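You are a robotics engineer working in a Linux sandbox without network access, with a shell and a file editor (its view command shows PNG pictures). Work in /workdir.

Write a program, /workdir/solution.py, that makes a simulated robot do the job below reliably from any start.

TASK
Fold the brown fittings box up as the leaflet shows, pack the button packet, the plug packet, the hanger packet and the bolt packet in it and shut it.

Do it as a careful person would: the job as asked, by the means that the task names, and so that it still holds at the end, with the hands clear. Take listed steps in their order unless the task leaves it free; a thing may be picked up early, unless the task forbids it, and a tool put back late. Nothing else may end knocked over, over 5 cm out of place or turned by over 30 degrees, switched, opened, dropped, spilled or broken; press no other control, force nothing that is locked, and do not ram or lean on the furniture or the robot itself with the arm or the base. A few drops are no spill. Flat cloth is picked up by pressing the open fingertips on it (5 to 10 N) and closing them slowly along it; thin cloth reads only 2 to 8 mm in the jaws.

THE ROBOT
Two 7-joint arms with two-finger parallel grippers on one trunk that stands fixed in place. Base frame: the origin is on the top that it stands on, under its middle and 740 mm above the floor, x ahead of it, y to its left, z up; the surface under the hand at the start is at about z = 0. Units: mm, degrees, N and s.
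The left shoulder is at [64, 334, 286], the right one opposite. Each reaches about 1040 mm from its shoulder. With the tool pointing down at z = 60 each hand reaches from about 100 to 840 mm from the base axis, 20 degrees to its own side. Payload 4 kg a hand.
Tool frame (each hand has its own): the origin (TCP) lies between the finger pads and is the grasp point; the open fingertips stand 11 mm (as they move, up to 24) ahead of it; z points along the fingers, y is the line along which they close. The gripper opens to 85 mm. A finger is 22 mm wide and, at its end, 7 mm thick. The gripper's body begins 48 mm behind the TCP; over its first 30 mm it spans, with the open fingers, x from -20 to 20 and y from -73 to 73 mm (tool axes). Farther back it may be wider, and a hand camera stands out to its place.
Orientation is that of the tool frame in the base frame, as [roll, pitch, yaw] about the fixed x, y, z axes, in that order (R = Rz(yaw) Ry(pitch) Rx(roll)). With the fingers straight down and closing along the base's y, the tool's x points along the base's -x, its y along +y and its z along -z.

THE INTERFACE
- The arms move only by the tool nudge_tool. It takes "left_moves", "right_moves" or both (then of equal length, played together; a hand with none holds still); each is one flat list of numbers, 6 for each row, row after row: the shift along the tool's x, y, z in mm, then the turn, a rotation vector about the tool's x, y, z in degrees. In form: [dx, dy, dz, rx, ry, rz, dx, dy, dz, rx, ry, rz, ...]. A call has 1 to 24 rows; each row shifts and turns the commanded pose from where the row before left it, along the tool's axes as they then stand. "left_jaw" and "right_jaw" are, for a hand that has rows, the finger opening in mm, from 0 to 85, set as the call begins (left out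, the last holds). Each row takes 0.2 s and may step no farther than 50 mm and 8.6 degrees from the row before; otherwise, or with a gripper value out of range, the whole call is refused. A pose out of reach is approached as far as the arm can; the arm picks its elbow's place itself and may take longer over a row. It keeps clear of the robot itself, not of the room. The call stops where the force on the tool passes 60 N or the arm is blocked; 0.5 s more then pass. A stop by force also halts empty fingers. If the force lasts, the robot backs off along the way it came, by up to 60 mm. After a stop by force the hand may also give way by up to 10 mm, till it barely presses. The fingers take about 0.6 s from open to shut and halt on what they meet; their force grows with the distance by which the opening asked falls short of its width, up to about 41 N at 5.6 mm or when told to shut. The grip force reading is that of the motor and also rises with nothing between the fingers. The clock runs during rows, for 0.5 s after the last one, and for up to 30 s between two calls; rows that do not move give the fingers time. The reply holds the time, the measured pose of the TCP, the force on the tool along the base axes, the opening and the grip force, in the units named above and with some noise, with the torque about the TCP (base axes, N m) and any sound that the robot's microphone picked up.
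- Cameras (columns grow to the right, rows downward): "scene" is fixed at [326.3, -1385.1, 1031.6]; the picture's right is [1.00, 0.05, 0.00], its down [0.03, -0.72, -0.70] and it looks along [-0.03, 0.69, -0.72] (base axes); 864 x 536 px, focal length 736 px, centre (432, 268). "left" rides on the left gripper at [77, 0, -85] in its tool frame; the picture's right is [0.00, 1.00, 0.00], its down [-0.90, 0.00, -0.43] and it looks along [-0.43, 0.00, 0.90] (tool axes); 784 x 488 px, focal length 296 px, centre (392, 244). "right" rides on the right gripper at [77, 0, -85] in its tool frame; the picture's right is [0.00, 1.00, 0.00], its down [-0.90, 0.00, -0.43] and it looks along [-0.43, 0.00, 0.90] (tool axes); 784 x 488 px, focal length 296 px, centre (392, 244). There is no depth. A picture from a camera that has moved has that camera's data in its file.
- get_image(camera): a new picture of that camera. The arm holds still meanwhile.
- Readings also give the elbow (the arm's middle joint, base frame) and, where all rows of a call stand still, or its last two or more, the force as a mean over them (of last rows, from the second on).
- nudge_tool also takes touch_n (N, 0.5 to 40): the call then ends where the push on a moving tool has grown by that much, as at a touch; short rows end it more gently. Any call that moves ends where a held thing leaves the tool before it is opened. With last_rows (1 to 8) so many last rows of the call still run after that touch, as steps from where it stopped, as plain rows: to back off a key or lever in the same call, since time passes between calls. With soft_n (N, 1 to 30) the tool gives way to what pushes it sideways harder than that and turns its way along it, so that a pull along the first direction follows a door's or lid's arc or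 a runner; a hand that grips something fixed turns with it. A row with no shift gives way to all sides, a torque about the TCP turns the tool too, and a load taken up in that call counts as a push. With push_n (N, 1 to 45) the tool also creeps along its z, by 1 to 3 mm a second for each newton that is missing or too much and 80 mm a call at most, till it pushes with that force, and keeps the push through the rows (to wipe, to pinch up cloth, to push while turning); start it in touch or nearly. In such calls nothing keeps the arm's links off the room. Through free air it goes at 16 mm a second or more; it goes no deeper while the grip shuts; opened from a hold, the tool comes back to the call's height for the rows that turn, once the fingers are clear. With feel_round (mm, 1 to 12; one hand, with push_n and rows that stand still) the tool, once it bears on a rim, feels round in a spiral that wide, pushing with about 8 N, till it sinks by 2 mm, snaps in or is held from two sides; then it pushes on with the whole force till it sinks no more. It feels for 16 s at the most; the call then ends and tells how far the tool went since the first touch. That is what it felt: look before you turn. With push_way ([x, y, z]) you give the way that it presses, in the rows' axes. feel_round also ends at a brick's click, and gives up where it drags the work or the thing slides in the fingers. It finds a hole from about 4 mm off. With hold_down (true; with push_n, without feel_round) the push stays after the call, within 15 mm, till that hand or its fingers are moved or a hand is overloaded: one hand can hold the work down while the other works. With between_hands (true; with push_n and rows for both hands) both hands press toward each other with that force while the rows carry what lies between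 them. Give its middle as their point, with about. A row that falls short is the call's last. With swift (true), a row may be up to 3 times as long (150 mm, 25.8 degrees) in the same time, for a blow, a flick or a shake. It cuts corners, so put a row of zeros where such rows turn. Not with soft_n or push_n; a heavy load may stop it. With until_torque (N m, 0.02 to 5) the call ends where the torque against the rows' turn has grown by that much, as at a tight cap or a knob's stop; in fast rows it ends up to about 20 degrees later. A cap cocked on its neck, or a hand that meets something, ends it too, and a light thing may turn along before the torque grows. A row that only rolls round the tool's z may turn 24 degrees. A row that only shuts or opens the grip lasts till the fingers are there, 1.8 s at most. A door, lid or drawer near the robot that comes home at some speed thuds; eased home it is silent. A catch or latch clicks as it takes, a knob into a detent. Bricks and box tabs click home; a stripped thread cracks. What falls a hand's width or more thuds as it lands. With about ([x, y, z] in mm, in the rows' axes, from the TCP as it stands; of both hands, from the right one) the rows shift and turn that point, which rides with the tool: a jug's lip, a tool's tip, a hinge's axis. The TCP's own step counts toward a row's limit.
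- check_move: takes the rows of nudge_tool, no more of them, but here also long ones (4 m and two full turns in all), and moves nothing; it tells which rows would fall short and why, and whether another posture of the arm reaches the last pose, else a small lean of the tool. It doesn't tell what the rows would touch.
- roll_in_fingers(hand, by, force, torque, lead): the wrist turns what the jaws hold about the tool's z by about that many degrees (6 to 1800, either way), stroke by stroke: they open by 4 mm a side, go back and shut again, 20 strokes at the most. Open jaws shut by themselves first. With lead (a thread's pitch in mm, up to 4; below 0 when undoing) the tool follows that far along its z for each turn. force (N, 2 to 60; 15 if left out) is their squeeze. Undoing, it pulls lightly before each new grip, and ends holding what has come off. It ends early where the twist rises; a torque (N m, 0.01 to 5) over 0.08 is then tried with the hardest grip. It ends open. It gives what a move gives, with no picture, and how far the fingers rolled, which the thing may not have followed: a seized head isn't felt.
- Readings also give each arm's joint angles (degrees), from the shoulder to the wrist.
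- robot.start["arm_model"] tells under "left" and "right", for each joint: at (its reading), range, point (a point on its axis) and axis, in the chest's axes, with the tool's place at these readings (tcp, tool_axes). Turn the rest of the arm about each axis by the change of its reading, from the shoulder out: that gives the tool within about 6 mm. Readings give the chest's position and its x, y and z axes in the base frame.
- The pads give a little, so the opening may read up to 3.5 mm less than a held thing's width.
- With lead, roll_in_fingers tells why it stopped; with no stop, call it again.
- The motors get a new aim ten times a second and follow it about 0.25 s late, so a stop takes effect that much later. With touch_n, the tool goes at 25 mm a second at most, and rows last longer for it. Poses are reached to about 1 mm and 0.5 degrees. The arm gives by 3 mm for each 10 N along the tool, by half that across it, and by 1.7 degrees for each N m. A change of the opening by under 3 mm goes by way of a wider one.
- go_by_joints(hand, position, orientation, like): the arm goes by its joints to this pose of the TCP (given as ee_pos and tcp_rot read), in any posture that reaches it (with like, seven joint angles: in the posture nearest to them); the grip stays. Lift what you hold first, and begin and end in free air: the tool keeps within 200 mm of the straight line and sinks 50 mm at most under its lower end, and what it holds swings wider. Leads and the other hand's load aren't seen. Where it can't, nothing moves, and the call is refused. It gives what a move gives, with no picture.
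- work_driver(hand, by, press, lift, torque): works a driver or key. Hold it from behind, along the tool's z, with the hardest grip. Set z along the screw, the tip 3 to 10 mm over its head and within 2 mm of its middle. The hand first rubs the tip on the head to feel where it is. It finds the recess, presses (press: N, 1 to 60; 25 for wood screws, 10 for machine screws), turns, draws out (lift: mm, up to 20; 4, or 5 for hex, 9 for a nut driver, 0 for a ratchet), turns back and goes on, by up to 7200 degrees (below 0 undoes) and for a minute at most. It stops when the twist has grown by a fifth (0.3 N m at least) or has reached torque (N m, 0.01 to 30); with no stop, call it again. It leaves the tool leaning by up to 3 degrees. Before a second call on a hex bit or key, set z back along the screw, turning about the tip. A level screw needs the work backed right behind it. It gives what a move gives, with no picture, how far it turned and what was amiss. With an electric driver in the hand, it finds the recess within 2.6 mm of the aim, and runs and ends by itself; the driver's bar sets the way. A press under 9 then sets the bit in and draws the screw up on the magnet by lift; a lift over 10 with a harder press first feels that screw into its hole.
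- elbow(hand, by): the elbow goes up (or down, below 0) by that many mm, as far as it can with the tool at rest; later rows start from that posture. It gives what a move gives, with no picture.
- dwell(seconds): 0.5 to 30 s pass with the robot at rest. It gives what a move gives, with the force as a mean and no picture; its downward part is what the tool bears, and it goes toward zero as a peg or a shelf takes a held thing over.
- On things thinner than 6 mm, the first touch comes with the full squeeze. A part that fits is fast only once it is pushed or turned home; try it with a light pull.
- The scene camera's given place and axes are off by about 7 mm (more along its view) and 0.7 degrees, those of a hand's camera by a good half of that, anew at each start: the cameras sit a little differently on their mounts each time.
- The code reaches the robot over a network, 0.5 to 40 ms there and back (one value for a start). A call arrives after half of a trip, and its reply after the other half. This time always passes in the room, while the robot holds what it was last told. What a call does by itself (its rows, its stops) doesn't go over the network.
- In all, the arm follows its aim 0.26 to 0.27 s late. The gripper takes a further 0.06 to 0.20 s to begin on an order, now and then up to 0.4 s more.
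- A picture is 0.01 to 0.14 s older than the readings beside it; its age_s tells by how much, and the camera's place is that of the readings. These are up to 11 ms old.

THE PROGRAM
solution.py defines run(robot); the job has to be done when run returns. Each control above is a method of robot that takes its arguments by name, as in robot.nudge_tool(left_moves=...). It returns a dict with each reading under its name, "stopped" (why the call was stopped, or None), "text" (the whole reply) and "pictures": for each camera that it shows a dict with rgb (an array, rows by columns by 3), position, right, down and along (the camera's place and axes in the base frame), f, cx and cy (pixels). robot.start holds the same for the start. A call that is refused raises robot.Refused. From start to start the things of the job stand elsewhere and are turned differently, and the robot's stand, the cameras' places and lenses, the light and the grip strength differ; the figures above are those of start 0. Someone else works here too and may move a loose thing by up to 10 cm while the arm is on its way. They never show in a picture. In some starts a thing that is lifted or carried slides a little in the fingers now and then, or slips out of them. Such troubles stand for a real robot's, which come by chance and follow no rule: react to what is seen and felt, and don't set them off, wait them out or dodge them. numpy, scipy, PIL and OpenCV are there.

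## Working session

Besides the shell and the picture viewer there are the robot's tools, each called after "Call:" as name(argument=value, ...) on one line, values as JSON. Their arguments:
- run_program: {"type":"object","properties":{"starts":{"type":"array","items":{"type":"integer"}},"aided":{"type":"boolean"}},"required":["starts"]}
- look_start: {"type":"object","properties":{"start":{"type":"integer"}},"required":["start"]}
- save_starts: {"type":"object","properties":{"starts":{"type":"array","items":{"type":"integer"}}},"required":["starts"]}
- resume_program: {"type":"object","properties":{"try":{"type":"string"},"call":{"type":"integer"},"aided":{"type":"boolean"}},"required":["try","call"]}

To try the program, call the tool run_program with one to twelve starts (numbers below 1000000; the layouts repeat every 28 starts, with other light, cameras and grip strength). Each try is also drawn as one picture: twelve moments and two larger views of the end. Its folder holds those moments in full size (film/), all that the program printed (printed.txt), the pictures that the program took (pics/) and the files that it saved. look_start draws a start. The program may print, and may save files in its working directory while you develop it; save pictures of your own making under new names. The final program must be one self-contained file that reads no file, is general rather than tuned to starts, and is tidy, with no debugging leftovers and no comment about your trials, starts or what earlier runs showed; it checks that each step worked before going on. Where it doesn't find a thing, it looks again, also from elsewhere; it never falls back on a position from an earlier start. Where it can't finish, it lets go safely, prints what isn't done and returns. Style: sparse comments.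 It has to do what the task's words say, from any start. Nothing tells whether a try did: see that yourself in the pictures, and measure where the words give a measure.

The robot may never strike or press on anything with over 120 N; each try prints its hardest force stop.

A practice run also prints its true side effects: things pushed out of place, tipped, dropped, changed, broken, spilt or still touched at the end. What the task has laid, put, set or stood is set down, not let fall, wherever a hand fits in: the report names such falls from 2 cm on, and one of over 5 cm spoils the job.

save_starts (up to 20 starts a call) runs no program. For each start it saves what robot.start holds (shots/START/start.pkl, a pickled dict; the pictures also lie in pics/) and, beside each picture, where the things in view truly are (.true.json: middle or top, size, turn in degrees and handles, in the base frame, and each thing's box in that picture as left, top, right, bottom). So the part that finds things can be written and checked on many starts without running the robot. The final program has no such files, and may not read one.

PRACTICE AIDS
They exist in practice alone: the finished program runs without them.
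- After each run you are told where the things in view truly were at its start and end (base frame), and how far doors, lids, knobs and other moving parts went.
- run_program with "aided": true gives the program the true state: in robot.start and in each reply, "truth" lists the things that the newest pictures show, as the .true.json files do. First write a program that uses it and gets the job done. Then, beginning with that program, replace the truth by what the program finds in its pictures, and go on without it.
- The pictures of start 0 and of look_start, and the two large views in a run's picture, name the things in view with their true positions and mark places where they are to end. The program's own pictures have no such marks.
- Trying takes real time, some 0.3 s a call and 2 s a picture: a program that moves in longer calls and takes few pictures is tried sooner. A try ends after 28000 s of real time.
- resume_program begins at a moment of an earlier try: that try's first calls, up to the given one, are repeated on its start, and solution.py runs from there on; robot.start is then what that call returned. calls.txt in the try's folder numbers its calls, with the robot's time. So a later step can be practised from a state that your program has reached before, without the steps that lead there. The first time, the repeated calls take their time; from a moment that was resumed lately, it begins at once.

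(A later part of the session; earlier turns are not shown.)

```bash
cd /workdir && cat src/a_geom.py src/d_arms.py
```

```text
"""Fold the fittings box, pack the four packets and shut it.

Box frame: origin under the middle of the base, y toward the lid, z up. Units: mm, degrees, N.
Poses are 4x4 matrices.
"""
from collections import namedtuple
from contextlib import suppress
from functools import cache, cached_property, partial
from itertools import chain, islice, product

import cv2
import numpy as np
from numpy.linalg import inv, norm
from scipy import ndimage
from scipy.sparse.csgraph import connected_components
from scipy.spatial import cKDTree
from scipy.spatial.transform import Rotation

HANDS = ("left", "right")
OTHER = {"left": "right", "right": "left"}
MIRROR = {"left": 1, "right": -1}
X, Y, Z = np.eye(3)


class Failed(Exception):
    """A step did not work."""


class Refused(Failed):
    """The robot would not make a move."""


class NoWay(Failed):
    """No clear route leads to a pose."""


# ---------------------------------------------------------------- geometry

def vec(*values):
    return np.array(values, float)


def cos(angle):
    return np.cos(np.radians(angle))


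def sin(angle):
    return np.sin(np.radians(angle))


def atan(y, x):
    return np.degrees(np.arctan2(y, x))


def corner_angle(a, b, opposite):
    return np.degrees(np.arccos((a ** 2 + b ** 2 - opposite ** 2) / (2 * a * b)))


def wrap(angle):
    return (angle + 180) % 360 - 180


def unit(v):
    return v / np.maximum(norm(v, axis=-1, keepdims=True), 1e-9)


def dot(a, b):
    return np.einsum("...i,...i->...", a, b)


def pose(position, axes=np.eye(3)):
    T = np.eye(4)
    T[:3, :3], T[:3, 3] = axes, position
    return T


def turn(axis, angle, about=(0, 0, 0)):
    R = Rotation.from_rotvec(np.multiply(axis, angle), degrees=True).as_matrix()
    return pose(about - R @ about, R)


def tool(position, z, y):
    return pose(position, np.column_stack([np.cross(y, z), y, z]))


def planar(place):
    """Poses on the table for places (x, y, yaw)."""
    place = np.asarray(place, float)
    T = np.zeros(place.shape[:-1] + (4, 4)) + np.eye(4)
    c, s = cos(place[..., 2]), sin(place[..., 2])
    T[..., 0, 0], T[..., 0, 1], T[..., 1, 0], T[..., 1, 1] = c, -s, s, c
    T[..., :2, 3] = place[..., :2]
    return T


def place_of(T):
    return vec(T[0, 3], T[1, 3], atan(T[1, 0], T[0, 0]))


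def apply(T, points):
    return np.atleast_2d(points) @ np.swapaxes(T[..., :3, :3], -1, -2) + T[..., None, :3, 3]


def raised(T, height):
    return pose(Z * height) @ T


def difference(A, B):
    """Shift and rotation vector from pose A to pose B, in the axes of A."""
    D = inv(A) @ B
    return D[:3, 3], Rotation.from_matrix(D[:3, :3]).as_rotvec(degrees=True)


def stepped(A, shift, rotation):
    return A @ pose(shift) @ turn(rotation, 1)


def outline(corners, spacing):
    """Points along a closed polygon, and their outward normals."""
    corners = np.asarray(corners, float)
    following = np.roll(corners, -1, 0)
    sense = np.sign((corners[:, 0] * following[:, 1] - corners[:, 1] * following[:, 0]).sum())
    points, normals = [], []
    for a, b in zip(corners, following):
        n = max(1, round(norm(b - a) / spacing))
        points += [vec(*(a + (b - a) * (k + 0.5) / n), 0) for k in range(n)]
        normals += [sense * unit(vec(b[1] - a[1], a[0] - b[0], 0))] * n
    return np.array(points), np.array(normals)


def rectangle(x0, x1, y0, y1):
    return [(x0, y0), (x1, y0), (x1, y1), (x0, y1)]


def at_height(corners, z):
    return np.column_stack([corners, np.full(len(corners), float(z))])


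def segment_distance(points, a, b):
    along = np.clip(dot(points - a, b - a) / dot(b - a, b - a), 0, 1)
    off = points - a - along[..., None] * (b - a)
    return np.sqrt(dot(off, off))


# ---------------------------------------------------------------- the robot's build

UPPER_ARM, FOREARM, WRIST = 420.8, 314.3, 309.5
SHOULDER = {hand: vec(60, 330 * MIRROR[hand], 285.8) for hand in HANDS}
TRUNK = [(vec(60, 330, 0), vec(60, 330, 290), 50), (vec(60, -330, 0), vec(60, -330, 290), 50),
         (vec(0, 0, 0), vec(0, 0, 50), 48), (vec(-95, 0, 90), vec(45, 0, 80), 38),
         (vec(0, 0, 90), vec(-240, 0, 990), 20)]


def tip_length(jaw):
    """How far the fingertips stand ahead of the TCP."""
    return np.sqrt(57.5 ** 2 - (jaw / 2 - 5.7) ** 2) - 33


@cache
def hand_spheres(jaw):
    """Spheres (x, y, z, radius) that fill a hand, the four of the fingertips first."""
    tip = tip_length(jaw)
    paired = [(0, jaw / 2, tip - 12, 12), (0, jaw / 2 + 2, tip - 30, 13), (0, 14 + 0.47 * jaw, -28, 19),
              (0, 30 + 0.3 * jaw, -48, 19), (0, 45 + 0.13 * jaw, -70, 20), (0, 30, -92, 24), (62, 24, -157, 27)]
    single = [(0, 0, -55, 22), (-44, 0, -103, 26), (80, 0, -102, 26), (0, 0, -112, 40), (0, 0, -155, 45),
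              (0, 0, -205, 43), (0, 0, -255, 46), (0, 0, -WRIST, 54)]
    return np.array([(x, y * s, z, r) for x, y, z, r in paired for s in (1, -1)] + single)


class Posture:
    """An arm, elbow up, at one tool pose or at an array of them."""

    def __init__(self, hand, T, jaw=0):
        self.hand, self.T, self.spheres = hand, T, hand_spheres(round(jaw))
        self.radii = self.spheres[:, 3]
        self.wrist = T[..., :3, 3] - WRIST * T[..., :3, 2]
        d = self.wrist - SHOULDER[hand]
        self.span, self.radius = norm(d, axis=-1), norm(d[..., :2], axis=-1)
        span = np.clip(self.span, 120, UPPER_ARM + FOREARM - 0.1)
        self.pitch = atan(self.radius, d[..., 2]) - corner_angle(UPPER_ARM, span, FOREARM)
        self.bend, self.out = 180 - corner_angle(UPPER_ARM, FOREARM, span), unit(d * vec(1, 1, 0))
        upper = self.out * sin(self.pitch)[..., None] + Z * cos(self.pitch)[..., None]
        self.elbow = SHOULDER[hand] + UPPER_ARM * upper

    @property
    def reach(self):
        return norm(self.T[..., :2, 3] - SHOULDER[self.hand][:2], axis=-1)

    @cached_property
    def centres(self):
        return apply(self.T, self.spheres[:, :3])

    @cached_property
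    def joints(self):
        ez, ey, m = unit(self.wrist - self.elbow), np.cross(Z, self.out), MIRROR[self.hand]
        x, y, z = (self.T[..., :3, k] for k in range(3))
        return np.stack([-m * atan(self.out[..., 1], self.out[..., 0]), self.pitch, 0 * self.pitch, self.bend,
                         m * atan(dot(ey, z), dot(np.cross(ey, ez), z)),
                         np.degrees(np.arccos(np.clip(dot(ez, z), -1, 1))), m * atan(-dot(ez, y), dot(ez, x))], -1)

    def limb_spheres(self):
        shoulder, elbow, wrist = SHOULDER[self.hand], self.elbow[..., None, :], self.wrist[..., None, :]
        upper = shoulder + (elbow - shoulder) * vec(0.45, 0.65, 0.85, 1)[:, None]
        fore = elbow + (wrist - elbow) * vec(0.25, 0.5, 0.75)[:, None]
        return np.concatenate([upper, fore], -2), vec(50, 50, 55, 65, 50, 45, 45)

    def range_margin(self):
        """Room left to the ends of the arm's reach and joints, a degree counting as 3 mm."""
        q = np.abs(self.joints)
        return np.min([self.span - 250, 728 - self.span, self.radius - 150, 3 * (165 - q[..., 0]),
                       3 * (160 - q[..., 4]), 3 * (113 - q[..., 5]), 3 * (q[..., 5] - 10),
                       3 * (168 - q[..., 6])], 0)

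    def gap(self, other):
        """Clearance from the other arm."""
        apart = self.centres[..., :, None, :] - other.centres[..., None, :, :]
        hands = (np.sqrt(dot(apart, apart)) - self.radii[:, None] - other.radii).min((-1, -2))
        return np.minimum(hands, self.limb_gap(other))

    def limb_gap(self, other):
        gaps = []
        for a, b in ((self, other), (other, self)):
            centres, radii = a.limb_spheres()
            knots = [SHOULDER[b.hand], b.elbow, b.wrist, b.wrist + 200 * b.T[..., :3, 2]]
            for p, q in zip(knots, knots[1:]):
                gaps.append((segment_distance(centres, p[..., None, :], q[..., None, :]) - radii).min(-1) - 62)
        return np.min(gaps, 0)


def forward(hand, joints):
    """Tool poses for rows of joint angles."""
    q, m = joints.T, MIRROR[hand]
    upper = Rotation.from_euler("ZY", np.column_stack([-m * q[0], q[1]]), degrees=True)
    fore = upper * Rotation.from_euler("ZY", np.column_stack([m * q[2], q[3]]), degrees=True)
    end = fore * Rotation.from_euler("ZYZ", np.column_stack([m * q[4], q[5], m * q[6] + 180]), degrees=True)
    T = np.tile(np.eye(4), (len(joints), 1, 1))
    T[:, :3, :3] = end.as_matrix()
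    T[:, :3, 3] = SHOULDER[hand] + upper.apply(Z * UPPER_ARM) + fore.apply(Z * FOREARM) + end.apply(Z * WRIST)
    return T


def pointing(tip, toward=0, lean=0, roll=0, jaw=0):
    """Fingertips at tip, the hand leaning toward an azimuth, its camera that way turned on by roll."""
    down = tool(Z * tip_length(jaw), -Z, -Y)
    return pose(tip) @ turn(Z, toward) @ turn(Y, lean) @ turn(Z, roll) @ down


# ---------------------------------------------------------------- moving

ENOUGH = 20


class Room:
    """The fixed things: the table (its y toward the wall), the walls, the leaflet and the robot's trunk."""
    CORNER, VOXEL = vec(-1000, -1400, 0), 15

    def __init__(self, table, leaflet):
        self.table, self.leaflet = table, leaflet
        layer = np.moveaxis(np.mgrid[:150, :188, :1], 0, -1) * self.VOXEL + self.CORNER
        solid = TRUNK + [(shoulder * (1, 1, 0), shoulder + Z * UPPER_ARM, 67) for shoulder in SHOULDER.values()]
        self.field = np.dstack([np.minimum(self.furniture_gap(layer + Z * z), self.trunk_gap(layer + Z * z, solid))
                                for z in range(0, 900, self.VOXEL)])

    @staticmethod
    def local(place, points):
        x, y = points[..., 0] - place[0], points[..., 1] - place[1]
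        return x * cos(place[2]) + y * sin(place[2]), y * cos(place[2]) - x * sin(place[2])

    @staticmethod
    def trunk_gap(points, parts=TRUNK):
        return np.min([segment_distance(points, a, b) - radius for a, b, radius in parts], 0) - 4

    def on_table(self, points):
        x, y = self.local(self.table, points)
        return np.minimum(TABLE_SIZE[0] / 2 - np.abs(x), TABLE_SIZE[1] / 2 - np.abs(y))

    def furniture_gap(self, points):
        x, y = self.local(self.leaflet, points)
        z = points[..., 2]
        side = np.abs(x) - 210
        profile = np.maximum(np.maximum(y - 96, z - 265), z * sin(30) - (y + 96) * cos(30))
        leaflet = np.where((side > 0) & (profile > 0), np.hypot(side, profile), np.maximum(side, profile))
        x, y = self.local(self.table, points)
        return np.min([leaflet - 12, TABLE_SIZE[1] / 2 - 10 - y, TABLE_SIZE[0] / 2 + 260 - np.abs(x)], 0)

    def gap(self, posture):
        voxels = np.moveaxis((posture.centres - self.CORNER) / self.VOXEL, -1, 0)
        hand = ndimage.map_coordinates(self.field, voxels, order=1, mode="nearest") - posture.radii
        centres, radii = posture.limb_spheres()
        limbs = np.minimum(self.furniture_gap(centres), self.trunk_gap(centres, TRUNK[-1:])) - radii
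        return np.minimum(hand.min(-1), limbs.min(-1))

    def margin(self, hand, frames, poses, jaw):
        """For each frame, the least room to spare at any of the poses given in it; below 0 there is none."""
        margin = np.full(len(frames), 99.0)
        for tip in apply(np.array(poses), hand_spheres(jaw)[:2, :3]).reshape(-1, 3):
            if (frames[:, 2] @ (*tip, 1) < 20).any():
                margin = np.minimum(margin, self.on_table(apply(frames, tip)[:, 0]) - 12)
        for measure, T in product((Posture.range_margin, self.gap), poses):
            alive = margin > 0
            if alive.any():
                margin[alive] = np.minimum(margin[alive], measure(Posture(hand, frames[alive] @ T, jaw)))
        return margin


class Rig:
    """The link to the robot."""

    def __init__(self, robot):
        self.robot, self.reply, self.clicks, self.mounts = robot, robot.start, 0, Mounts()

    def call(self, control, **arguments):
        try:
            self.reply = getattr(self.robot, control)(**arguments)
        except self.robot.Refused as refusal:
            raise Refused(f"the robot refused a move: {refusal}") from refusal
        self.clicks += str(self.reply.get("heard")).count("click")

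    def look(self, *cameras):
        return [View(camera, self.robot.get_image(camera=camera)["pictures"][camera], self.mounts)
                for camera in cameras]

    def play(self, paths, **options):
        """Takes each arm along its path, a pose to a row. Tells whether a touch ended it."""
        first, restarts = 0, 0
        while first < max(map(len, paths.values())):
            arguments = {}
            for arm, path in paths.items():
                arguments.update(arm.order(path[first:first + 24]))
            self.call("nudge_tool", **arguments, **options)
            stopped = self.reply["stopped"] or next((key for key in self.reply if "out of reach" in key), None)
            if not stopped:
                first += 24
                continue
            for arm in paths:
                arm.aim = arm.measured()
            if "as much as was asked" in stopped:
                return True
            restarts += 1
            if "left the tool" not in stopped or restarts > 5 or any(arm.width() < 1 for arm in paths):
                raise Failed(stopped)
            first += int(stopped.split("row ")[1].split()[0]) - 1 if "in row" in stopped else 24
        return False


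class Arm:
    """One arm. Poses and forces are in self.frame, except for aim and measured."""

    def __init__(self, rig, hand):
        self.rig, self.hand, self.frame = rig, hand, np.eye(4)
        self.aim, self.jaw, self.ordered_jaw = self.measured(), 85, 85
        self.idle, self.push_way = np.zeros(3), None

    def reading(self, name):
        return np.array(self.rig.reply[f"{self.hand}_{name}"], float)

    def measured(self):
        axes = Rotation.from_euler("xyz", self.reading("tcp_rot"), degrees=True).as_matrix()
        return pose(self.reading("ee_pos"), axes)

    def here(self):
        return inv(self.frame) @ self.measured()

    def posture(self):
        return Posture(self.hand, self.measured(), np.clip(self.width(), 0, 85))

    def width(self):
        return float(self.reading("gripper_width"))

    def force(self):
        return (self.reading("contact_force") - self.idle) @ self.frame[:3, :3]

    def order(self, path):
        rows = []
        for T in path:
            shift, rotation = np.round(difference(self.aim, T), 1)
            self.aim = stepped(self.aim, shift, rotation)
            rows += shift.tolist() + rotation.tolist()
        arguments = {f"{self.hand}_moves": rows}
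        if self.jaw != self.ordered_jaw:
            arguments[f"{self.hand}_jaw"] = self.ordered_jaw = float(self.jaw)
        return arguments

    def move(self, *poses, step=30, swing=7, rest=0, jaw=None, **options):
        self.jaw = self.jaw if jaw is None else jaw
        path = [self.aim]
        for T in poses:
            start = path[-1]
            shift, rotation = difference(start, self.frame @ T)
            count = max(1, int(np.ceil(max(norm(shift) / step, norm(rotation) / swing))))
            path += [stepped(start, shift * k / count, rotation * k / count) for k in range(1, count + 1)]
        return self.rig.play({self: path[1:] + path[-1:] * rest}, **options)

    def grip(self, jaw):
        if jaw != self.jaw:
            self.move(rest=1, jaw=jaw)

    def settle(self, jaw):
        """Sets the opening and zeroes the force, in free air."""
        self.move(rest=3, jaw=jaw)
        self.idle = self.reading("contact_force")

    def dwell(self, seconds):
        self.rig.call("dwell", seconds=seconds)

    def lower(self, T):
        if self.move(T, touch_n=6):
            raise Failed(f"something was in the {self.hand} hand's way")

    def land(self, T):
        """Goes down till it touches near T. Gives the height above T."""
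        self.lower(raised(T, 7))
        if not self.move(raised(T, -8), step=3, touch_n=3):
            raise Failed(f"the {self.hand} hand met nothing to bear on")
        return self.here()[2, 3] - T[2, 3]

    def raise_elbow(self):
        sunk = self.posture().elbow[2] - self.reading("elbow")[2]
        if sunk > 5:
            self.rig.call("elbow", hand=self.hand, by=float(sunk + 20))
            note("  elbow", sunk, self.reading("joint angles"))

    def jump(self, T):
        """Goes by the joints to a pose in the base frame."""
        angles = Rotation.from_matrix(T[:3, :3]).as_euler("xyz", degrees=True)
        self.rig.call("go_by_joints", hand=self.hand, position=T[:3, 3].tolist(), orientation=angles.tolist(),
                      like=Posture(self.hand, T).joints.tolist())
        self.aim = T
        if self.rig.reply["stopped"]:
            self.aim = self.measured()
            raise Failed(self.rig.reply["stopped"])

    def routes(self, T, gap):
        """Lists of poses by which the joints can take the tool to T, given a posture's clearance."""
        start, goal = self.reading("joint angles"), Posture(self.hand, T).joints
        jaw = np.clip(self.width(), 0, 85)
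        needed = [min(gap(Posture(self.hand, end[None], jaw))[0] - 3, ENOUGH) for end in (self.measured(), T)]
        share = np.linspace(0, 1, 25)

        def clear(a, b, first, last):
            joints = a[..., None, :] + (b - a)[..., None, :] * share[:, None]
            poses = forward(self.hand, joints.reshape(-1, 7))
            spots = poses[:, :3, 3].reshape(-1, len(share), 3)
            near, far = spots[:, :1], spots[:, -1:]
            least = np.minimum(first + norm(spots - near, axis=2) / 20, last + norm(spots - far, axis=2) / 20)
            good = gap(Posture(self.hand, poses, jaw)).reshape(least.shape) > np.minimum(least, ENOUGH)
            good &= segment_distance(spots, near, far + 0.01) < 185
            return (good & (spots[..., 2] > np.minimum(near, far)[..., 2] - 40)).all(1)

        if clear(start, goal, *needed)[0]:
            yield [T]
        random = np.random.default_rng(0)
        trees = [[[start]], [[goal]]]
        for _ in range(30):
            nodes = np.array([trail[-1] for trail in min(trees, key=len)])
            joints = np.vstack([random.choice(nodes, 90), start + (goal - start) * random.random((60, 1))])
            joints += random.normal(0, random.uniform(5, 45, (150, 1)), (150, 7)) * (0.7, 0.7, 0, 1, 1, 1, 1.5)
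            vias = Posture(self.hand, forward(self.hand, joints), jaw)
            joints = vias.joints[(vias.range_margin() > 5) & (gap(vias) > ENOUGH)]
            reached = [{}, {}]
            for tree, found, least in zip(trees, reached, needed):
                nodes = np.array([trail[-1] for trail in tree])
                nearest = norm(joints[:, None] - nodes, axis=2).argmin(1)
                for k in np.flatnonzero(clear(nodes[nearest], joints, np.where(nearest, ENOUGH, least)[:, None], ENOUGH)):
                    found[k] = tree[nearest[k]] + [joints[k]]
                tree += found.values()
            trails = [np.array(reached[0][k] + reached[1][k][-2::-1]) for k in reached[0] if k in reached[1]]
            if trails:
                trail = min(trails, key=lambda trail: norm(np.diff(trail, axis=0), axis=1).sum())
                yield [*forward(self.hand, trail[1:-1]), T]
```

```bash
cd /workdir && cat src/b_box.py src/e_ways.py
```

```text
# ---------------------------------------------------------------- the things of the job

Panel = namedtuple("Panel", "parent hinge out corners")
Packet = namedtuple("Packet", "size hues")

CARD = 3.0
SIDE_X, END_Y, LID_X, LID_END, RIM = 86.5, 81.6, 81.7, 287.6, 56.0
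TABLE_SIZE = (1300, 720)
PACKETS = {"button": Packet((66, 40, 20), (255, 325)), "plug": Packet((64, 42, 18), (41, 66)),
           "hanger": Packet((70, 40, 18), (95, 175)), "bolt": Packet((62, 36, 18), (195, 240))}
SIDES = [("side", sx) for sx in (1, -1)]
EARS = [("ear", sx, sy) for sy in (-1, 1) for sx in (1, -1)]
WINGS = [("wing", sx) for sx in (1, -1)]
PACKING = [("pack", hand) for hand in HANDS]
PHASES = [SIDES, EARS, ["front"], ["inner"], WINGS + ["flap"], ["back"], PACKING, ["lid"]]


def cut_blank():
    def whole(half):
        return half + [(-x, y) for x, y in half[::-1]]

    panels = {"base": Panel(None, (0, 0), Y, rectangle(-SIDE_X, SIDE_X, -END_Y, END_Y)),
              "front": Panel("base", (0, -END_Y), -Y, rectangle(-88, 88, -134.6, -END_Y)),
              "top": Panel("front", (0, -134.6), -Y, rectangle(-84.5, 84.5, -141.5, -134.6)),
              "inner": Panel("top", (0, -141.5), -Y, whole([(84.5, -141.5), (81, -193), (67, -193), (64, -196),
                                                            (32, -196), (29, -193)])),
              "back": Panel("base", (0, END_Y), Y, rectangle(-88, 88, END_Y, 134.9)),
              "lid": Panel("back", (0, 134.9), Y, rectangle(-83, 83, 134.9, LID_END)),
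              "flap": Panel("lid", (0, LID_END), Y, whole([(77, LID_END), (66, 333.1)]))}
    ear = vec((90, 78.2), (138, 78.2), (138, 118), (128.2, 138.4), (90, 138.4))
    wing = vec((LID_X, 141), (92, 145), (104, 153), (116.5, 169.5), (127, 190), (127, 264), (LID_X, 282))
    for sx in (1, -1):
        panels["side", sx] = Panel("base", (sx * SIDE_X, 0), sx * X, rectangle(sx * SIDE_X, sx * 139.8, -78.2, 78.2))
        panels["wing", sx] = Panel("lid", (sx * LID_X, 0), sx * X, wing * (sx, 1))
        for sy in (1, -1):
            panels["ear", sx, sy] = Panel(("side", sx), (0, sy * 78.2), sy * Y, ear * (sx, sy))
    return panels


PANELS = cut_blank()


def crease_ranges(done):
    """Least and greatest angle of each crease, once the steps in done are done."""
    ranges = {name: (0, 0) for name in PANELS}
    for names, span in ((SIDES, (66, 92)), (EARS, (62, 98)), (WINGS, (76, 100)), (["flap"], (54, 84))):
        ranges.update({name: span for name in names if name in done})
    if "front" in done:
        ranges["front"] = (10, 32)
    if "inner" in done:
        ranges.update({name: (90, 90) for name in SIDES + EARS[:2] + ["front", "top", "inner"]})
    if "back" in done:
        ranges["back"] = (4, 24)
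    if "lid crease" in done:
        ranges["lid"] = (0, 55)
    if "lid" in done:
        ranges.update({name: (90, 90) for name in PANELS if name != "base"})
    return ranges


def panel_poses(angles):
    poses = {None: np.eye(4)}
    for name, panel in PANELS.items():
        poses[name] = poses[panel.parent] @ turn(np.cross(panel.out, Z), angles[name], vec(*panel.hinge, CARD / 2))
    return poses


def points_on(name, poses):
    points = outline(PANELS[name].corners, 8)[0]
    return apply(poses[name], np.vstack([points * k + points.mean(0) * (1 - k) for k in (0.3, 0.55, 0.8)]))


def sprung_lids():
    """Points on the lid and its flap where they stand if the box springs open."""
    for back, lid in ((10, 45), (45, 50), (75, 56), (88, 68)):
        poses = panel_poses(dict.fromkeys(PANELS, 0) | {"back": back, "lid": lid, "flap": 66})
        yield from (points_on(name, poses) for name in ("lid", "flap"))


class Shape:
    """The card at one stage of the job, in the box frame."""

    def __init__(self, done):
        ranges = crease_ranges(done)
        extremes = [panel_poses({name: span[i if name in EARS else j] for name, span in ranges.items()})
                    for i, j in product((0, 1), repeat=2)]
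        self.poses = panel_poses({name: np.mean(span) for name, span in ranges.items()})
        self.faces, edges, directions, cloud = [], [], [], []
        for name, panel in PANELS.items():
            firm = all(np.allclose(self.poses[name], poses[name]) for poses in extremes)
            points, outward = outline(panel.corners, 6)
            for poses in extremes[:1 if firm else 4]:
                self.faces += [apply(poses[name], at_height(panel.corners, z)) for z in (0, CARD)]
                cloud.append(apply(poses[name], points + Z * CARD / 2))
            if firm:
                T = self.poses[name]
                edges.append(np.stack([apply(T, points), apply(T, points + Z * CARD)], 1))
                directions.append(np.stack([outward, np.cross(Z, outward)], 1) @ T[:3, :3].T)
        self.edges, self.directions, cloud = np.vstack(edges), np.vstack(directions), np.vstack(cloud)
        standing = cloud[cloud[:, 2] > 6]
        self.tree = cKDTree(np.vstack([standing, -Z * 1000]))
        self.shadow, self.standing = hull(cloud), hull(standing)

    def gap(self, centres, radii):
        return (self.tree.query(centres, distance_upper_bound=90)[0] - radii).min(-1) - CARD / 2

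    def flat_outline(self):
        """Points and normals along the free edges of what still lies flat."""
        flat = [panel.corners for name, panel in PANELS.items() if self.poses[name][2, 2] > 0.9]
        points, normals = (np.vstack(part) for part in zip(*(outline(corners, 8) for corners in flat)))
        free = [all(cv2.pointPolygonTest(np.float32(corners), tuple(q[:2]), False) < 0 for corners in flat)
                for q in points + normals * 8]
        return points[free], normals[free]


def hull(points):
    """Points on the table along the convex outline of these."""
    if len(points) == 0:
        return points
    corners = cv2.approxPolyDP(cv2.convexHull(np.float32(points[:, :2])), 3, True)[:, 0]
    return np.vstack([at_height(corners, 0), outline(corners, 30)[0]])


@cache
def shape_after(done):
    return Shape(done)


# ---------------------------------------------------------------- ways of doing each step
# A way has a jaw opening, the box frame poses that it needs room for (the first one in free air)
# and a perform method. A way of holding the box also has a release method.

HOVER = 105
AMPLE = 22
STIFFNESS = vec(1.5, 1.5, 2.5)
SHOULDER_TORQUE = 22000
SLOTS = {"button": (-37, 35), "plug": (38, 35), "hanger": (-36, -25), "bolt": (40, -25)}


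class Pad:
    """Tool poses by where the outer finger's inner tip corner is: how far out from a line, how high."""

    def __init__(self, origin, out, flip, skew=0):
        self.origin, self.out, self.flip, self.skew = origin, out, flip, skew

    def at(self, far, high, jaw=40, lean=8):
        z, y = -self.out * sin(lean) - Z * cos(lean), Z * sin(lean) - self.out * cos(lean)
        corner = self.origin + self.out * far + Z * (high + 11 * abs(sin(self.skew)))
        return turn(self.out, self.skew, corner) @ tool(corner + y * jaw / 2 - z * tip_length(jaw), z, y * self.flip)

    def shut(self, far, high, lean=20):
        """The same by the inner edge of the shut fingertips."""
        return self.at(far + 6.5 * cos(lean), high - 6.5 * sin(lean), 0, lean)


def crease_point(name, along):
    panel = PANELS[name]
    return vec(*panel.hinge, 0) + np.abs(np.cross(Z, panel.out)) * along


def touching(point, normal, attitude):
    """Shut fingers in that attitude with their tips against a face at point."""
    return pose(point + normal * (np.abs(normal @ attitude[:3, :2]) @ (11, 6.5))) @ attitude


def pry(arm, out, arc, away):
    """Presses a finger on a flat panel's edge, at arc[0], and lifts the panel along the arc by friction.

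    Gives how far the edge yielded."""
    for push in (14, 16, 18):
        floor, depth = arm.land(pose(out * 9) @ arc[0]) - 1.2, 9
        for _ in range(5):
            shift = pose(Z * floor - out * depth)
            arm.move(shift @ arc[0], step=5)
            missing, yielded = push - arm.force() @ out, (arc[0] - arm.here())[:3, 3] @ out
            note("  pry", floor, depth, yielded, arm=arm)
            if missing < 1.5 or yielded > 13:
                break
            depth += min(missing, 4)
        arm.move(*(shift @ T for T in arc[1:]))
        note("  lifted", arm=arm)
        lifted = arm.force() @ out > 2.5
        arm.move(*away, step=14)
        if lifted:
            return yielded
        if yielded > 13:
            break
    raise Failed("the card's edge slipped off the finger")


class Press:
    """Holds the card down with shut fingers."""
    jaw = 0

    def __init__(self, spot, toward, lean, roll, force=40):
        self.attitude, self.lean, self.force = pointing((0, 0, 0), toward, lean, roll), lean, force
        down = pose(spot + Z * (np.abs(self.attitude[2, :2]) @ (11, 6.5))) @ self.attitude
        self.poses = [raised(down, HOVER - spot[2]), down]

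    @staticmethod
    def corrected(arm, force):
        """The aim that should give this push, straight down."""
        return pose((arm.force() - Z * force) / STIFFNESS) @ inv(arm.frame) @ arm.aim

    def bear(self, arm, force):
        arm.land(self.poses[1])
        for _ in range(2):
            arm.move(self.corrected(arm, force), step=3, rest=2)
        note("  bear", arm=arm)

    def perform(self, arm):
        self.bear(arm, 14)
        arm.push_way = unit(difference(arm.measured(), arm.aim)[0]).tolist()
        force = min(self.force, SHOULDER_TORQUE / float(arm.posture().reach))
        for _ in range(2):
            T = self.corrected(arm, arm.force()[2])
            arm.move(T, rest=4, push_n=force, push_way=arm.push_way, hold_down=True)
            note("  hold", force, arm=arm)

    @staticmethod
    def lift_off(arm):
        arm.move(rest=3, push_n=2, push_way=arm.push_way)
        note("  eased", arm=arm)
        arm.aim = arm.measured()
        arm.move(raised(arm.here(), 15), rest=1)
        arm.aim = arm.measured()

    def release(self, arm):
        self.lift_off(arm)
        arm.move(self.poses[0])

    def drag(self, arm, shift):
        self.bear(arm, 8)
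        arm.move(pose(shift) @ inv(arm.frame) @ arm.aim, step=6)
        note("  drag", arm=arm)
        arm.move(arm.here(), raised(arm.here(), HOVER))


class Pinch:
    """Holds a standing wall between the fingers."""

    def __init__(self, name, along, skew, flip):
        self.jaw, self.thickness, inset = (28, 9.6, 3.5) if name == "front" else (56, CARD, 0)
        out = PANELS[name].out
        spot = crease_point(name, along) - out * inset + Z * (26 if name in WINGS else 31)
        upright = Pad(spot, out, flip).at(0, 0, 0, 0)
        down = turn(np.cross(Z, np.abs(np.cross(Z, out))), skew, spot) @ upright
        self.wide = pose(out * (6 if name in SIDES else 0)) @ down
        self.name, self.lean, self.poses = name, abs(skew), [raised(self.wide, HOVER - 31), down]

    def perform(self, arm):
        arm.lower(self.wide)
        arm.move(self.poses[1], step=2, jaw=22)
        arm.grip(0)
        note("  pinch", arm=arm)
        self.check(arm)

    def check(self, arm):
        if not -2.2 < arm.width() - self.thickness < 3:
            raise Failed("the wall isn't between the fingers")

    def release(self, arm):
        arm.grip(min(self.jaw, 40))
        arm.move(raised(inv(arm.frame) @ arm.aim, HOVER - 31))


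class Fold:
    """Lifts a flat panel and bends it past upright, so that it springs back to about upright."""
    jaw = 40

    def __init__(self, name, along, flip, length, angle):
        self.pad, self.length, self.angle = Pad(crease_point(name, along), PANELS[name].out, flip), length, angle
        self.poses = [self.pad.at(length + 9, HOVER), self.pad.at(length + 9, 0), self.against(100),
                      self.against(angle)]

    def against(self, angle):
        radius = 0.71 * self.length
        return self.pad.at(radius * cos(angle) + 1.5 * sin(angle), 1.5 + radius * sin(angle) - 1.5 * cos(angle))

    def perform(self, arm):
        at, L = self.pad.at, self.length
        arc = [at(8 + (L - 8) * cos(a), (L - 4) * sin(a)) for a in (0, 3, *range(8, 51, 7))]
        yielded = pry(arm, self.pad.out, arc, [at(L - 6, 0.6 * L), at(L + 7, 0.35 * L)])
        arm.move(at(L + 6, 4), step=12)
        arm.frame = arm.frame @ pose(-self.pad.out * min(0.8 * yielded, 8))
        arm.move(*(at((L - 3) * cos(a), L * sin(a) - 13) for a in (20, 30, 40, 50)),
                 *map(self.against, np.linspace(70, self.angle, 6)), step=12)
        arm.dwell(6)
        note("  bent", arm=arm)
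        bent = arm.force() @ (self.pad.out * sin(self.angle) - Z * cos(self.angle)) > 1.2
        arm.move(*map(self.against, np.linspace(self.angle, 60, 5)), at(25, 75), self.poses[0])
        if not bent:
            raise Failed("the panel wasn't felt to bend")


class Ear:
    """Sweeps an ear in round its crease, then sets its side upright again."""
    jaw = 0

    def __init__(self, name, toward, lean, roll):
        _, self.sx, self.sy = name
        self.attitude = pointing((0, 0, 0), atan(self.sy * sin(toward), self.sx * cos(toward)), lean, roll)
        self.poses = [raised(self.against(-26), HOVER - 12), *map(self.against, (-26, 40, 90, 142)),
                      self.beside(122, 35)]

    def against(self, angle):
        radius, z = np.interp(angle, (0, 90), (47, 38)), np.interp(angle, (20, 60, 110), (12, 20, 36))
        along = vec(-self.sx * sin(angle), self.sy * cos(angle), 0)
        normal = vec(self.sx * cos(angle), self.sy * sin(angle), 0)
        crease = vec(self.sx * (SIDE_X + 0.2 * z), self.sy * 78.2, z)
        return touching(crease + along * radius + normal * 2, normal, self.attitude)

    def beside(self, x, z):
        return touching(vec(self.sx * x, self.sy * 50, z), self.sx * X, self.attitude)

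    def perform(self, arm):
        arm.lower(self.against(-26))
        # A front ear that is left too far in jams the inner wall.
        arm.move(*map(self.against, np.linspace(-12, 142 if self.sy > 0 else 131, 12)))
        arm.dwell(6)
        note("  ear", arm=arm)
        arm.move(*(raised(self.against(a), z) for a, z in ((118, 4), (94, 14), (70, 26), (70, 55))),
                 self.beside(122, 75), self.beside(122, 35))
        arm.move(self.beside(87, 35), touch_n=7)
        arm.dwell(2)
        note("  side", arm=arm)
        arm.move(self.beside(112, 38), self.beside(112, 80), self.poses[0])


class LiftFront:
    """Lifts the front wall by the side edge of the inner wall."""
    jaw = 0

    def __init__(self, sx, roll):
        self.sx, self.roll = sx, roll
        self.poses = [self.at(103, -170, HOVER), self.at(103, -170, 0), self.at(84, -132, 72)]

    def at(self, x, y, z):
        return pointing((self.sx * x, y, z), 90 - 90 * self.sx, 1, self.roll)

    def perform(self, arm):
        arc = [self.at(92.5, -END_Y - 88 * cos(a), 87 * sin(a)) for a in (0, 4, 8, 13, 18, 24, 30, 37, 44, 50, 56)]
        pry(arm, self.sx * X, arc, [self.at(106, -131, 72), self.at(106, -170, 60)])
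        arm.move(self.poses[0])


class RollFront:
    """Raises the front wall, rolls the inner wall over the ears and presses its tabs home."""
    jaw = 44

    def __init__(self, flip, skew):
        self.pad = pad = Pad(np.zeros(3), -Y, flip, skew)
        self.poses = [pad.shut(212, HOVER), pad.shut(212, 12), pad.shut(45, 55), pad.at(160, 42, 55, 38),
                      pad.at(84, 42, 55, 38), pad.at(84, 7, 30, -3), pad.at(77, HOVER, 0, 0)]

    def perform(self, arm):
        at, shut, clicks = self.pad.at, self.pad.shut, arm.rig.clicks
        arm.grip(0)
        arm.lower(shut(212, 12))
        arm.move(shut(175, 12), shut(150, 40), shut(125, 68), shut(100, 80), step=14)
        note("  up", arm=arm)
        over = [(a, np.interp(a, (45, 80), (0, 13))) for a in (0, 20, 40, 60, 75, 90, 105)]
        arm.move(*(shut(END_Y - 27 * sin(a) + 1.5 * cos(a) - ahead * cos(20),
                        54.5 + 27 * cos(a) + 1.5 * sin(a) + ahead * sin(20)) for a, ahead in over), step=3)
        arm.dwell(4)
        note("  over", arm=arm)
        arm.move(shut(60, 80), shut(90, 90), shut(130, 90), shut(190, 90), step=15)
        note("  free", arm=arm)
        arm.grip(55)
        arm.move(at(200, 60, 55, 30), at(185, 42, 55, 34), at(160, 42, 55, 38))
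        arm.move(at(83.7, 42, 55, 38), step=12)
        note("  in", arm=arm)
        for jaw, z, lean in ((48, 42, 30), (44, 42, 20), (44, 42, 10), (40, 40, 3), (37, 24, 0), (33, 8, 0),
                             (25, 7, -2), (17, 7, -3), (12, 7, -3), (0, 7, -3)):
            arm.move(at(83.7, z, max(jaw, 10), lean), jaw=jaw, step=4, swing=3, rest=2)
            note("  roll", jaw, z, arm=arm)
            if norm(arm.force()) > 28:
                raise Failed("the inner wall jammed")
        arm.grip(25)
        arm.move(at(91.2, 75, 25, 0))
        arm.grip(0)
        for x in (0, -25, 25):
            arm.move(pose(X * x) @ at(76.5, 62, 0, 0))
            arm.move(pose(X * x) @ at(76.5, 46, 0, 0), step=2, touch_n=24)
            note("  click", arm.rig.clicks, arm=arm)
            arm.move(pose(X * x) @ at(76.5, 62, 0, 0))
            if arm.rig.clicks >= clicks + 2:
                break
        arm.move(self.poses[-1])
        if arm.rig.clicks < 2:
            raise Failed("the tabs didn't click home")


class Reach:
    """Stands for the room that a hand needs to put packets in."""
    jaw, lean = 48, 0

    def __init__(self, roll):
        self.poses = [pointing((x, y, z), roll=roll) for (x, y), z in zip(SLOTS.values(), (HOVER, 9, 9, 9))]
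        self.poses.append(raised(self.poses[0], 9 - HOVER))


class LiftBack(Pinch):
    """Breaks the back wall's crease, lifting the lid by a wing."""

    def __init__(self, name, skew, flip):
        super().__init__(name, 225, skew, flip)
        self.jaw = 40
        self.poses += [self.lifted(30), self.lifted(56), self.lifted(56) @ pose(-Z * 50)]

    def lifted(self, angle):
        pads = apply(self.poses[1], Z * 14)[0]
        spot = apply(turn(X, angle, vec(0, END_Y, 1.5)), pads + Y * angle / 40)[0]
        return pose(spot - pads) @ turn(X, 0.55 * angle, pads) @ self.poses[1]

    def perform(self, arm):
        super().perform(arm)
        arm.move(*map(self.lifted, np.linspace(5, 56, 11)), rest=10)
        note("  back", arm=arm)
        self.check(arm)
        arm.grip(30)
        arm.move(self.poses[-1])


class Steady(Press):
    """Bears on the front wall, and from there tucks the flap in."""

    def __init__(self, toward, lean, roll):
        super().__init__(vec(0, -81, RIM - 2), toward, lean, roll, 15)
        self.poses += [self.edge(-125, 76), self.edge(-70, 84), self.edge(-70, 66)]

    def edge(self, y, z):
        return touching(vec(0, y, z - 3), -Y, self.attitude)

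    def release(self, arm):
        arm.move(self.edge(-125, HOVER + 20))


class Shut:
    """Raises the back wall and brings the lid down while the other hand tucks the flap in."""
    jaw = 0

    def __init__(self, lean, skew, flip):
        self.at, self.lean = Pad(np.zeros(3), Y, flip, skew).shut, lean
        self.poses = [self.at(335, 140, 30), self.at(335, 14, 30), self.behind(45), self.behind(88), self.over(45),
                      self.upon(20), self.at(-20, 54, lean)]

    def behind(self, angle):
        return self.at(END_Y + 1.5 + 185 * cos(angle), 1.5 + 185 * sin(angle), 30)

    def over(self, angle):
        return self.at(END_Y + 1.5 - 120 * sin(angle), RIM + 120 * cos(angle), max(30 - angle / 2, self.lean))

    def upon(self, slope, y=10):
        heel = 13 * max(sin(self.lean - slope), 0)
        return self.at(y, 54 + (1.5 + heel + (END_Y - y) * sin(slope)) / cos(slope), self.lean)

    def tuck(self, arm, other, hold, deeper):
        arm.move(*map(self.upon, (40, 32, 25)), step=6)
        note("  25", arm=arm)
        other.move(hold.edge(-115, 86))
        other.move(hold.edge(deeper - 69, 84), step=5)
        note("  tuck", arm=other)
        stages = ((23, -68, 81), (21, -67, 78), (19, -66, 75.5), (17, -65.5, 73), (15, -65, 70.5), (13, -65, 68),
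                  (11.5, -65.5, 67), (10, -66, 66))
        arm.rig.play({arm: [arm.frame @ self.upon(slope) for slope, _, _ in stages],
                      other: [other.frame @ hold.edge(y + deeper, z) for _, y, z in stages]})
        note("  10", arm=arm)
        note("  10", arm=other)
        other.move(hold.edge(-125, 90), hold.edge(-125, HOVER))
        return arm.force()[2] < 12 and not arm.move(*map(self.upon, (7, 4, 2)), step=3, touch_n=12)

    def perform(self, arm, other, hold):
        arm.lower(self.poses[1])
        arm.move(self.at(278, 12, 30), step=6)
        for poses in (map(self.behind, (20, 30, 40, 50)), map(self.behind, (60, 70, 80, 88)),
                      map(self.over, (8, 15, 23, 30, 38, 45))):
            arm.move(*poses, step=20)
            note("  raise", arm=arm)
            if norm(arm.force()) > 15:
                raise Failed("the lid jammed")
        hold.lift_off(other)
        other.move(hold.edge(-125, 76))
        if not any(self.tuck(arm, other, hold, deeper) for deeper in (0, 5, 10)):
            raise Failed("the lid didn't go in")
        arm.move(self.upon(0), step=3)
        note("  0", arm=arm)
        front = raised(self.upon(0, -20), -1.5)
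        arm.move(raised(self.upon(0), 9), raised(front, 10), front, step=10)
        arm.dwell(6)
        note("  front", arm=arm)
        arm.move(raised(front, 15), self.over(45))


Step = namedtuple("Step", "options swept trodden")


def presses(spots, rolls=(0, 90, 180, 270)):
    attitudes = [(0, 0, roll) for roll in range(0, 360, 45)] + list(product(range(0, 360, 45), (16, 27, 38), rolls))
    return [Press(vec(*spot, CARD), *attitude) for spot in spots for attitude in attitudes]


def pinches(names, grips):
    return [Pinch(name, along, skew, flip) for name in names for along, skew in grips for flip in (1, -1)]


def phase_shapes(name):
    """The card before and after the phase that this step belongs to."""
    index = next(k for k, phase in enumerate(PHASES) if name in phase)
    return [shape_after(frozenset(sum(PHASES[:k], []))) for k in (index, index + 1)]


def hands_apart(way, hold):
    (a, ra), (b, rb) = ((apply(np.array(w.poses), hand_spheres(w.jaw)[:, :3]), hand_spheres(w.jaw)[:, 3])
                        for w in (way, hold))
    return (norm(a[:, None, :, None] - b[None, :, None], axis=-1) - ra[:, None] - rb).min()


def awkwardness(way, hold):
    """Grows with the holding hand's lean, and with the lever by which prying would turn the card round it."""
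    lever = abs(np.cross(way.pad.out, (way.poses[1] - hold.poses[1])[:3, 3])[2]) if isinstance(way, Fold) else 0
    return max(hold.lean - 20, 0) / 5 + max(lever - 45, 0) / 5


@cache
def step_for(name):
    """The pairs of a working and a holding way that can do a step, each with a score, and the room it sweeps."""
    flips, rolls, skews, lifted = (1, -1), (0, 180), (0, 18, -18), ["base"]
    if name in SIDES:
        ways = [Fold(name, along, flip, 53.3, 138) for along in (0, 25, -25) for flip in flips]
        holds = presses([(-20 * name[1], y) for y in (-20, 20, -48, 48)])
        lifted = [ear for ear in EARS if ear[1] == name[1]]
    elif name in EARS:
        ways = [Ear(name, *attitude, roll) for attitude in ((20, 18), (0, 13), (-25, 13)) for roll in rolls]
        holds = presses([(-20 * name[1], -15 * name[2]), (15 * name[1], -15 * name[2])])
    elif name == "front":
        ways, holds = [LiftFront(sx, roll) for sx in flips for roll in rolls], presses([(0, -45)])
        lifted = ["front", "inner"]
    elif name == "inner":
        ways, holds = [RollFront(flip, skew) for skew in skews for flip in flips], pinches(SIDES, ((38, 0), (25, 14), (15, 28)))
    elif name in PACKING:
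        around = at_height(rectangle(-125, 125, -120, 330), 0)
        return Step([(AMPLE, Reach(roll), None) for roll in rolls], np.zeros((1, 3)), around)
    elif name == "back":
        ways = [LiftBack(wing, skew, flip) for skew in (14, 0, 28) for wing in WINGS for flip in flips]
        holds, lifted = presses([(0, -15), (0, 20)]), ["back", "lid"]
    elif name == "lid":
        ways = [Shut(lean, skew, flip) for skew in skews for lean in (8, 30) for flip in flips]
        holds = [Steady(*attitude) for attitude in product((-90, -125, -55), (17, 28), (0, 90, 270))]
    elif name == "flap":
        ways, holds = [Fold(name, 0, flip, 45.5, 116) for flip in flips], presses([(0, 180), (0, 155)])
        lifted = [name]
    else:
        ways = [Fold(name, along, flip, 45.3, 161) for along in (245, 225) for flip in flips]
        holds, lifted = presses([(-15 * name[1], 190), (-25 * name[1], 165)]), [name]
    holds = [hold for hold in holds if all(
        shape.gap(apply(hold.poses[1], hand_spheres(0)[4:, :3]), hand_spheres(0)[4:, 3]) > 3
        for shape in phase_shapes(name))]
    options = [(min(3 * (hands_apart(way, hold) - 2), AMPLE - awkwardness(way, hold)), way, hold)
               for way in ways for hold in holds]
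    tips = np.vstack([apply(T, hand_spheres(way.jaw)[:4, :3]) for way in ways for T in way.poses])
    return Step(sorted((option for option in options if option[0] > 6), key=lambda option: -option[0]),
                hull(np.vstack([PANELS[panel].corners for panel in lifted])), tips[tips[:, 2] < 50])
```

```bash
cd /workdir && cat src/f_plan.py
```

```text
# ---------------------------------------------------------------- planning where to do each step

LEAST = 5
Move = namedtuple("Move", "cost hand grasp target path", defaults=[None] * 4)
DRAGS = presses([(0, 0), (0, -120), (0, 210)], rolls=(0, 180))
CARRY_GRIPS = ((0, 0), (15, 28), (-15, -28))


def next_steps(done):
    return next(filter(None, ([name for name in phase if name not in done] for phase in PHASES)), [])


def crowding(margin):
    """The cost of working with little room to spare, where moving the box costs 1."""
    return 1.2 * (np.maximum(AMPLE - margin, 0) / AMPLE) ** 2


def best_options(room, name, boxes, least, barred=()):
    """For each pose of the box, the best margin for a step and the hand, way and hold that give it."""
    step = step_for(name)
    limit = room.trunk_gap(apply(boxes, step.swept)).min(1)
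    best, choice = np.full(len(boxes), least - 1.0), np.full(len(boxes), -1)
    choices, known = [], {}

    def margin(hand, way, index):
        values = known.setdefault((hand, way), np.full(len(boxes), np.nan, np.float32))
        new = index[np.isnan(values[index])]
        values[new] = room.margin(hand, boxes[new], way.poses, way.jaw)
        return values[index]

    def limbs(hand, T, hold, index):
        return Posture(hand, boxes[index] @ T).limb_gap(Posture(OTHER[hand], boxes[index] @ hold.poses[1]))

    def firmness(hand, hold, index):
        return np.maximum((860 - Posture(hand, boxes[index] @ hold.poses[1]).reach) / 6, 8)

    for (score, way, hold), hand in product(step.options, name[1:] if name in PACKING else HANDS):
        index = np.flatnonzero(np.minimum(limit, score) > best + 1)
        if len(index) == 0 or (hand, way, hold) in barred:
            continue
        value = np.minimum(limit[index], score)
        tests = [partial(margin, hand, way)]
        if hold:
            value = np.minimum(value, firmness(OTHER[hand], hold, index) + (score - AMPLE) / 8)
            tests.append(partial(margin, OTHER[hand], hold))
            tests += [partial(limbs, hand, T, hold) for T in way.poses[:2] + way.poses[-2:]]
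        for test in tests:
            if len(index):
                value = np.minimum(value, test(index))
                index, value = (part[value > best[index] + 1] for part in (index, value))
        best[index], choice[index] = value, len(choices)
        choices.append((hand, way, hold))
    return best, [choices[k] if k >= 0 else None for k in choice]


class Planner:
    """Finds the fewest moves of the box that give every step room, on a grid of places."""
    CELL = vec(20, 20, 10)

    def __init__(self, room, place):
        self.room = room
        self.corner = place - self.CELL * np.round((place - (-300, -900, 0)) / self.CELL)
        places = np.moveaxis(np.mgrid[:56, :91, :36], 0, -1) * self.CELL + self.corner
        middle, balance = np.moveaxis(apply(planar(places), vec((0, 0, 0), (0, 90, 0))), -2, 0)
        self.used = (room.on_table(middle) > 70) & (room.on_table(balance) > 60) & (room.furniture_gap(middle) > 85)
        self.places = places[self.used]
        self.boxes = planar(self.places)

    def spread(self, values, outside):
        grid = np.full(self.used.shape, outside, values.dtype)
        grid[self.used] = values
        return grid

    def cells_from(self, place):
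        off = self.places - place
        return norm(np.column_stack([off[:, :2], wrap(off[:, 2])]) / self.CELL, axis=1)

    @cache
    def box_margin(self, shape):
        return np.min([self.room.furniture_gap(apply(self.boxes, point)) for point in shape.shadow]
                      + [self.room.trunk_gap(apply(self.boxes, point + Z * RIM)) for point in shape.standing], 0)[:, 0]

    def free(self, shapes):
        return np.min([self.box_margin(shape) for shape in shapes], 0)

    @cache
    def step_cost(self, name):
        shapes = [shape_after(frozenset({name}))] if name in SIDES else phase_shapes(name)
        cost = np.full(len(self.boxes), np.inf)
        index = np.flatnonzero(self.free(shapes) > LEAST)
        margin = best_options(self.room, name, self.boxes[index], LEAST)[0]
        overhang = np.maximum(-self.room.on_table(apply(self.boxes[index], shapes[0].shadow)), 0).max(1)
        cost[index] = np.where(margin > LEAST, crowding(margin) + 0.001 * overhang, np.inf)
        return cost

    @staticmethod
    @cache
    def wall_grasps(name):
        return list(product(HANDS, pinches([name], CARRY_GRIPS)))

    def grasps(self, done):
        """The hands and pinches that can move the box. Before a wall stands it is dragged, which is (None, None)."""
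        walls = [side for side in SIDES if side in done] + ["front"] * ("inner" in done)
        return sum(map(self.wall_grasps, walls), []) or [(None, None)]

    @cache
    def grasp_margin(self, hand, grasp):
        if grasp:
            return self.room.margin(hand, self.boxes, grasp.poses, grasp.jaw)
        best = np.where(self.free(self.shapes(frozenset())) > LEAST, 0.0, AMPLE)
        for press, hand in product(DRAGS, HANDS):
            index = np.flatnonzero(best < AMPLE)
            best[index] = np.maximum(best[index], self.room.margin(hand, self.boxes[index], press.poses, 0))
        return best

    @cache
    def regions(self, shapes, hand, grasp):
        """Labels that are the same for places which one grasp can move the box between; 0 where it can't."""
        grid = self.spread(np.minimum(self.grasp_margin(hand, grasp), self.free(shapes)) > LEAST, False)
        links = ndimage.generate_binary_structure(3, 1)
        links[1, 1, ::2] = grasp is not None
        labels, count = ndimage.label(np.dstack([grid, grid[..., 0]]), links)
        seam = np.zeros((count + 1,) * 2, bool)
        seam[labels[..., 0], labels[..., -1]] = True
        return connected_components(seam, directed=False)[1][labels[..., :-1][self.used]]

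    @staticmethod
    def shapes(done):
        if done.issuperset(SIDES):
            return tuple(phase_shapes(next_steps(done)[0]))
        return (shape_after(done.intersection(SIDES)),)

    @cache
    def cost_to_finish(self, done):
        if not next_steps(done):
            return np.zeros(len(self.places))
        cost = np.min([self.step_cost(name) + self.cost_to_finish(done | {name}) for name in next_steps(done)], 0)
        for hand, grasp in self.grasps(done) * 3:
            labels = self.regions(self.shapes(done), hand, grasp)
            least = np.full(labels.max() + 1, np.inf)
            np.minimum.at(least, labels, cost)
            cost = np.minimum(cost, np.where(labels > 0, 1 + least[labels], np.inf))
        return cost

    def entry(self, done, place, hand, grasp):
        """The label of the grasp's region at or beside a place."""
        labels, distance = self.regions(self.shapes(done), hand, grasp), self.cells_from(place)
        nearest = np.where(labels > 0, distance, np.inf).argmin()
        return labels[nearest] if distance[nearest] < (1.8 if grasp else 4) else 0

    def best_move(self, done, place, away):
        best, distance = Move(np.inf), self.cells_from(place)
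        for hand, grasp in self.grasps(done):
            margin = self.room.margin(hand, planar([place]), grasp.poses, grasp.jaw)[0] if grasp else AMPLE
            label = self.entry(done, place, hand, grasp) if margin > 0 else 0
            if label:
                cost = np.where(self.regions(self.shapes(done), hand, grasp) == label, self.cost_to_finish(done), np.inf)
                cost += 1 + 0.002 * distance + 0.2 * (crowding(margin) + crowding(self.grasp_margin(hand, grasp)))
                cost += (0.001 * grasp.lean if grasp else 0) + 5 * (away & (distance < 0.25))
                if cost.min() < best.cost:
                    best = Move(cost.min(), hand, grasp, self.places[cost.argmin()])
        return best

    def plan(self, done, place, possible):
        """The steps and moves that finish the job, each with what is done before it and where the box then is."""
        actions = []
        while next_steps(done):
            cell = self.cells_from(place).argmin()
            costs = {name: self.step_cost(name)[cell] + self.cost_to_finish(done | {name})[cell]
                     for name in (next_steps(done) if actions else possible)}
            name, move = min(costs, key=costs.get, default=None), self.best_move(done, place, not costs)
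            stay = costs.get(name, np.inf)
            if min(stay, move.cost) == np.inf or len(actions) > 50:
                raise Failed("there is no room for the remaining steps")
            if stay <= move.cost:
                actions.append((done, place, name))
                done |= {name}
            else:
                actions.append((done, place, move._replace(path=self.path(done, place, move))))
                place = move.target
        return actions

    def path(self, done, place, move):
        """Places from here to the move's target, close together."""
        margin = np.minimum(self.grasp_margin(move.hand, move.grasp), self.free(self.shapes(done)))
        margin = self.spread(np.float32(np.clip(margin, -20, AMPLE)), -20)
        toll = np.where(margin > LEAST, 1 + 10 * crowding(margin), 300).astype(np.float32)
        steps = [sign * step for step in np.eye(3, dtype=int)[:3 if move.grasp else 2] for sign in (1, -1)]
        cell, goal = (np.round((end - self.corner) / self.CELL).astype(int) for end in (place, move.target))
        goal[2] = goal[2] if move.grasp else cell[2]
        far = np.full(margin.shape, np.inf, np.float32)
        far[tuple(goal % far.shape)] = 0
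        for _ in range(140):
            far = np.minimum(far, toll + np.min([np.roll(far, step, (0, 1, 2)) for step in steps], 0))
        trail = [(place - self.corner) / self.CELL, cell]
        while far[tuple(trail[-1] % far.shape)] > 0:
            trail.append(min((trail[-1] + step for step in steps), key=lambda to: far[tuple(to % far.shape)]))

        def margins(cells):
            return ndimage.map_coordinates(margin, np.transpose(cells), order=1, mode="grid-wrap")

        kept, along = [0], margins(trail)
        while kept[-1] < len(trail) - 1:
            i = kept[-1]
            kept.append(next((j for j in range(len(trail) - 1, i + 1, -1) if (
                margins(np.linspace(trail[i], trail[j], j - i + 1)) > np.minimum(along[i:j + 1], 16) - 2).all()), i + 1))
        legs = [np.linspace(trail[i], trail[j], 2 + int(norm((trail[j] - trail[i]) * (1.3, 1.3, 3))))[1:]
                for i, j in zip(kept, kept[1:])]
        return self.corner + self.CELL * np.vstack(trail[:1] + legs)
```

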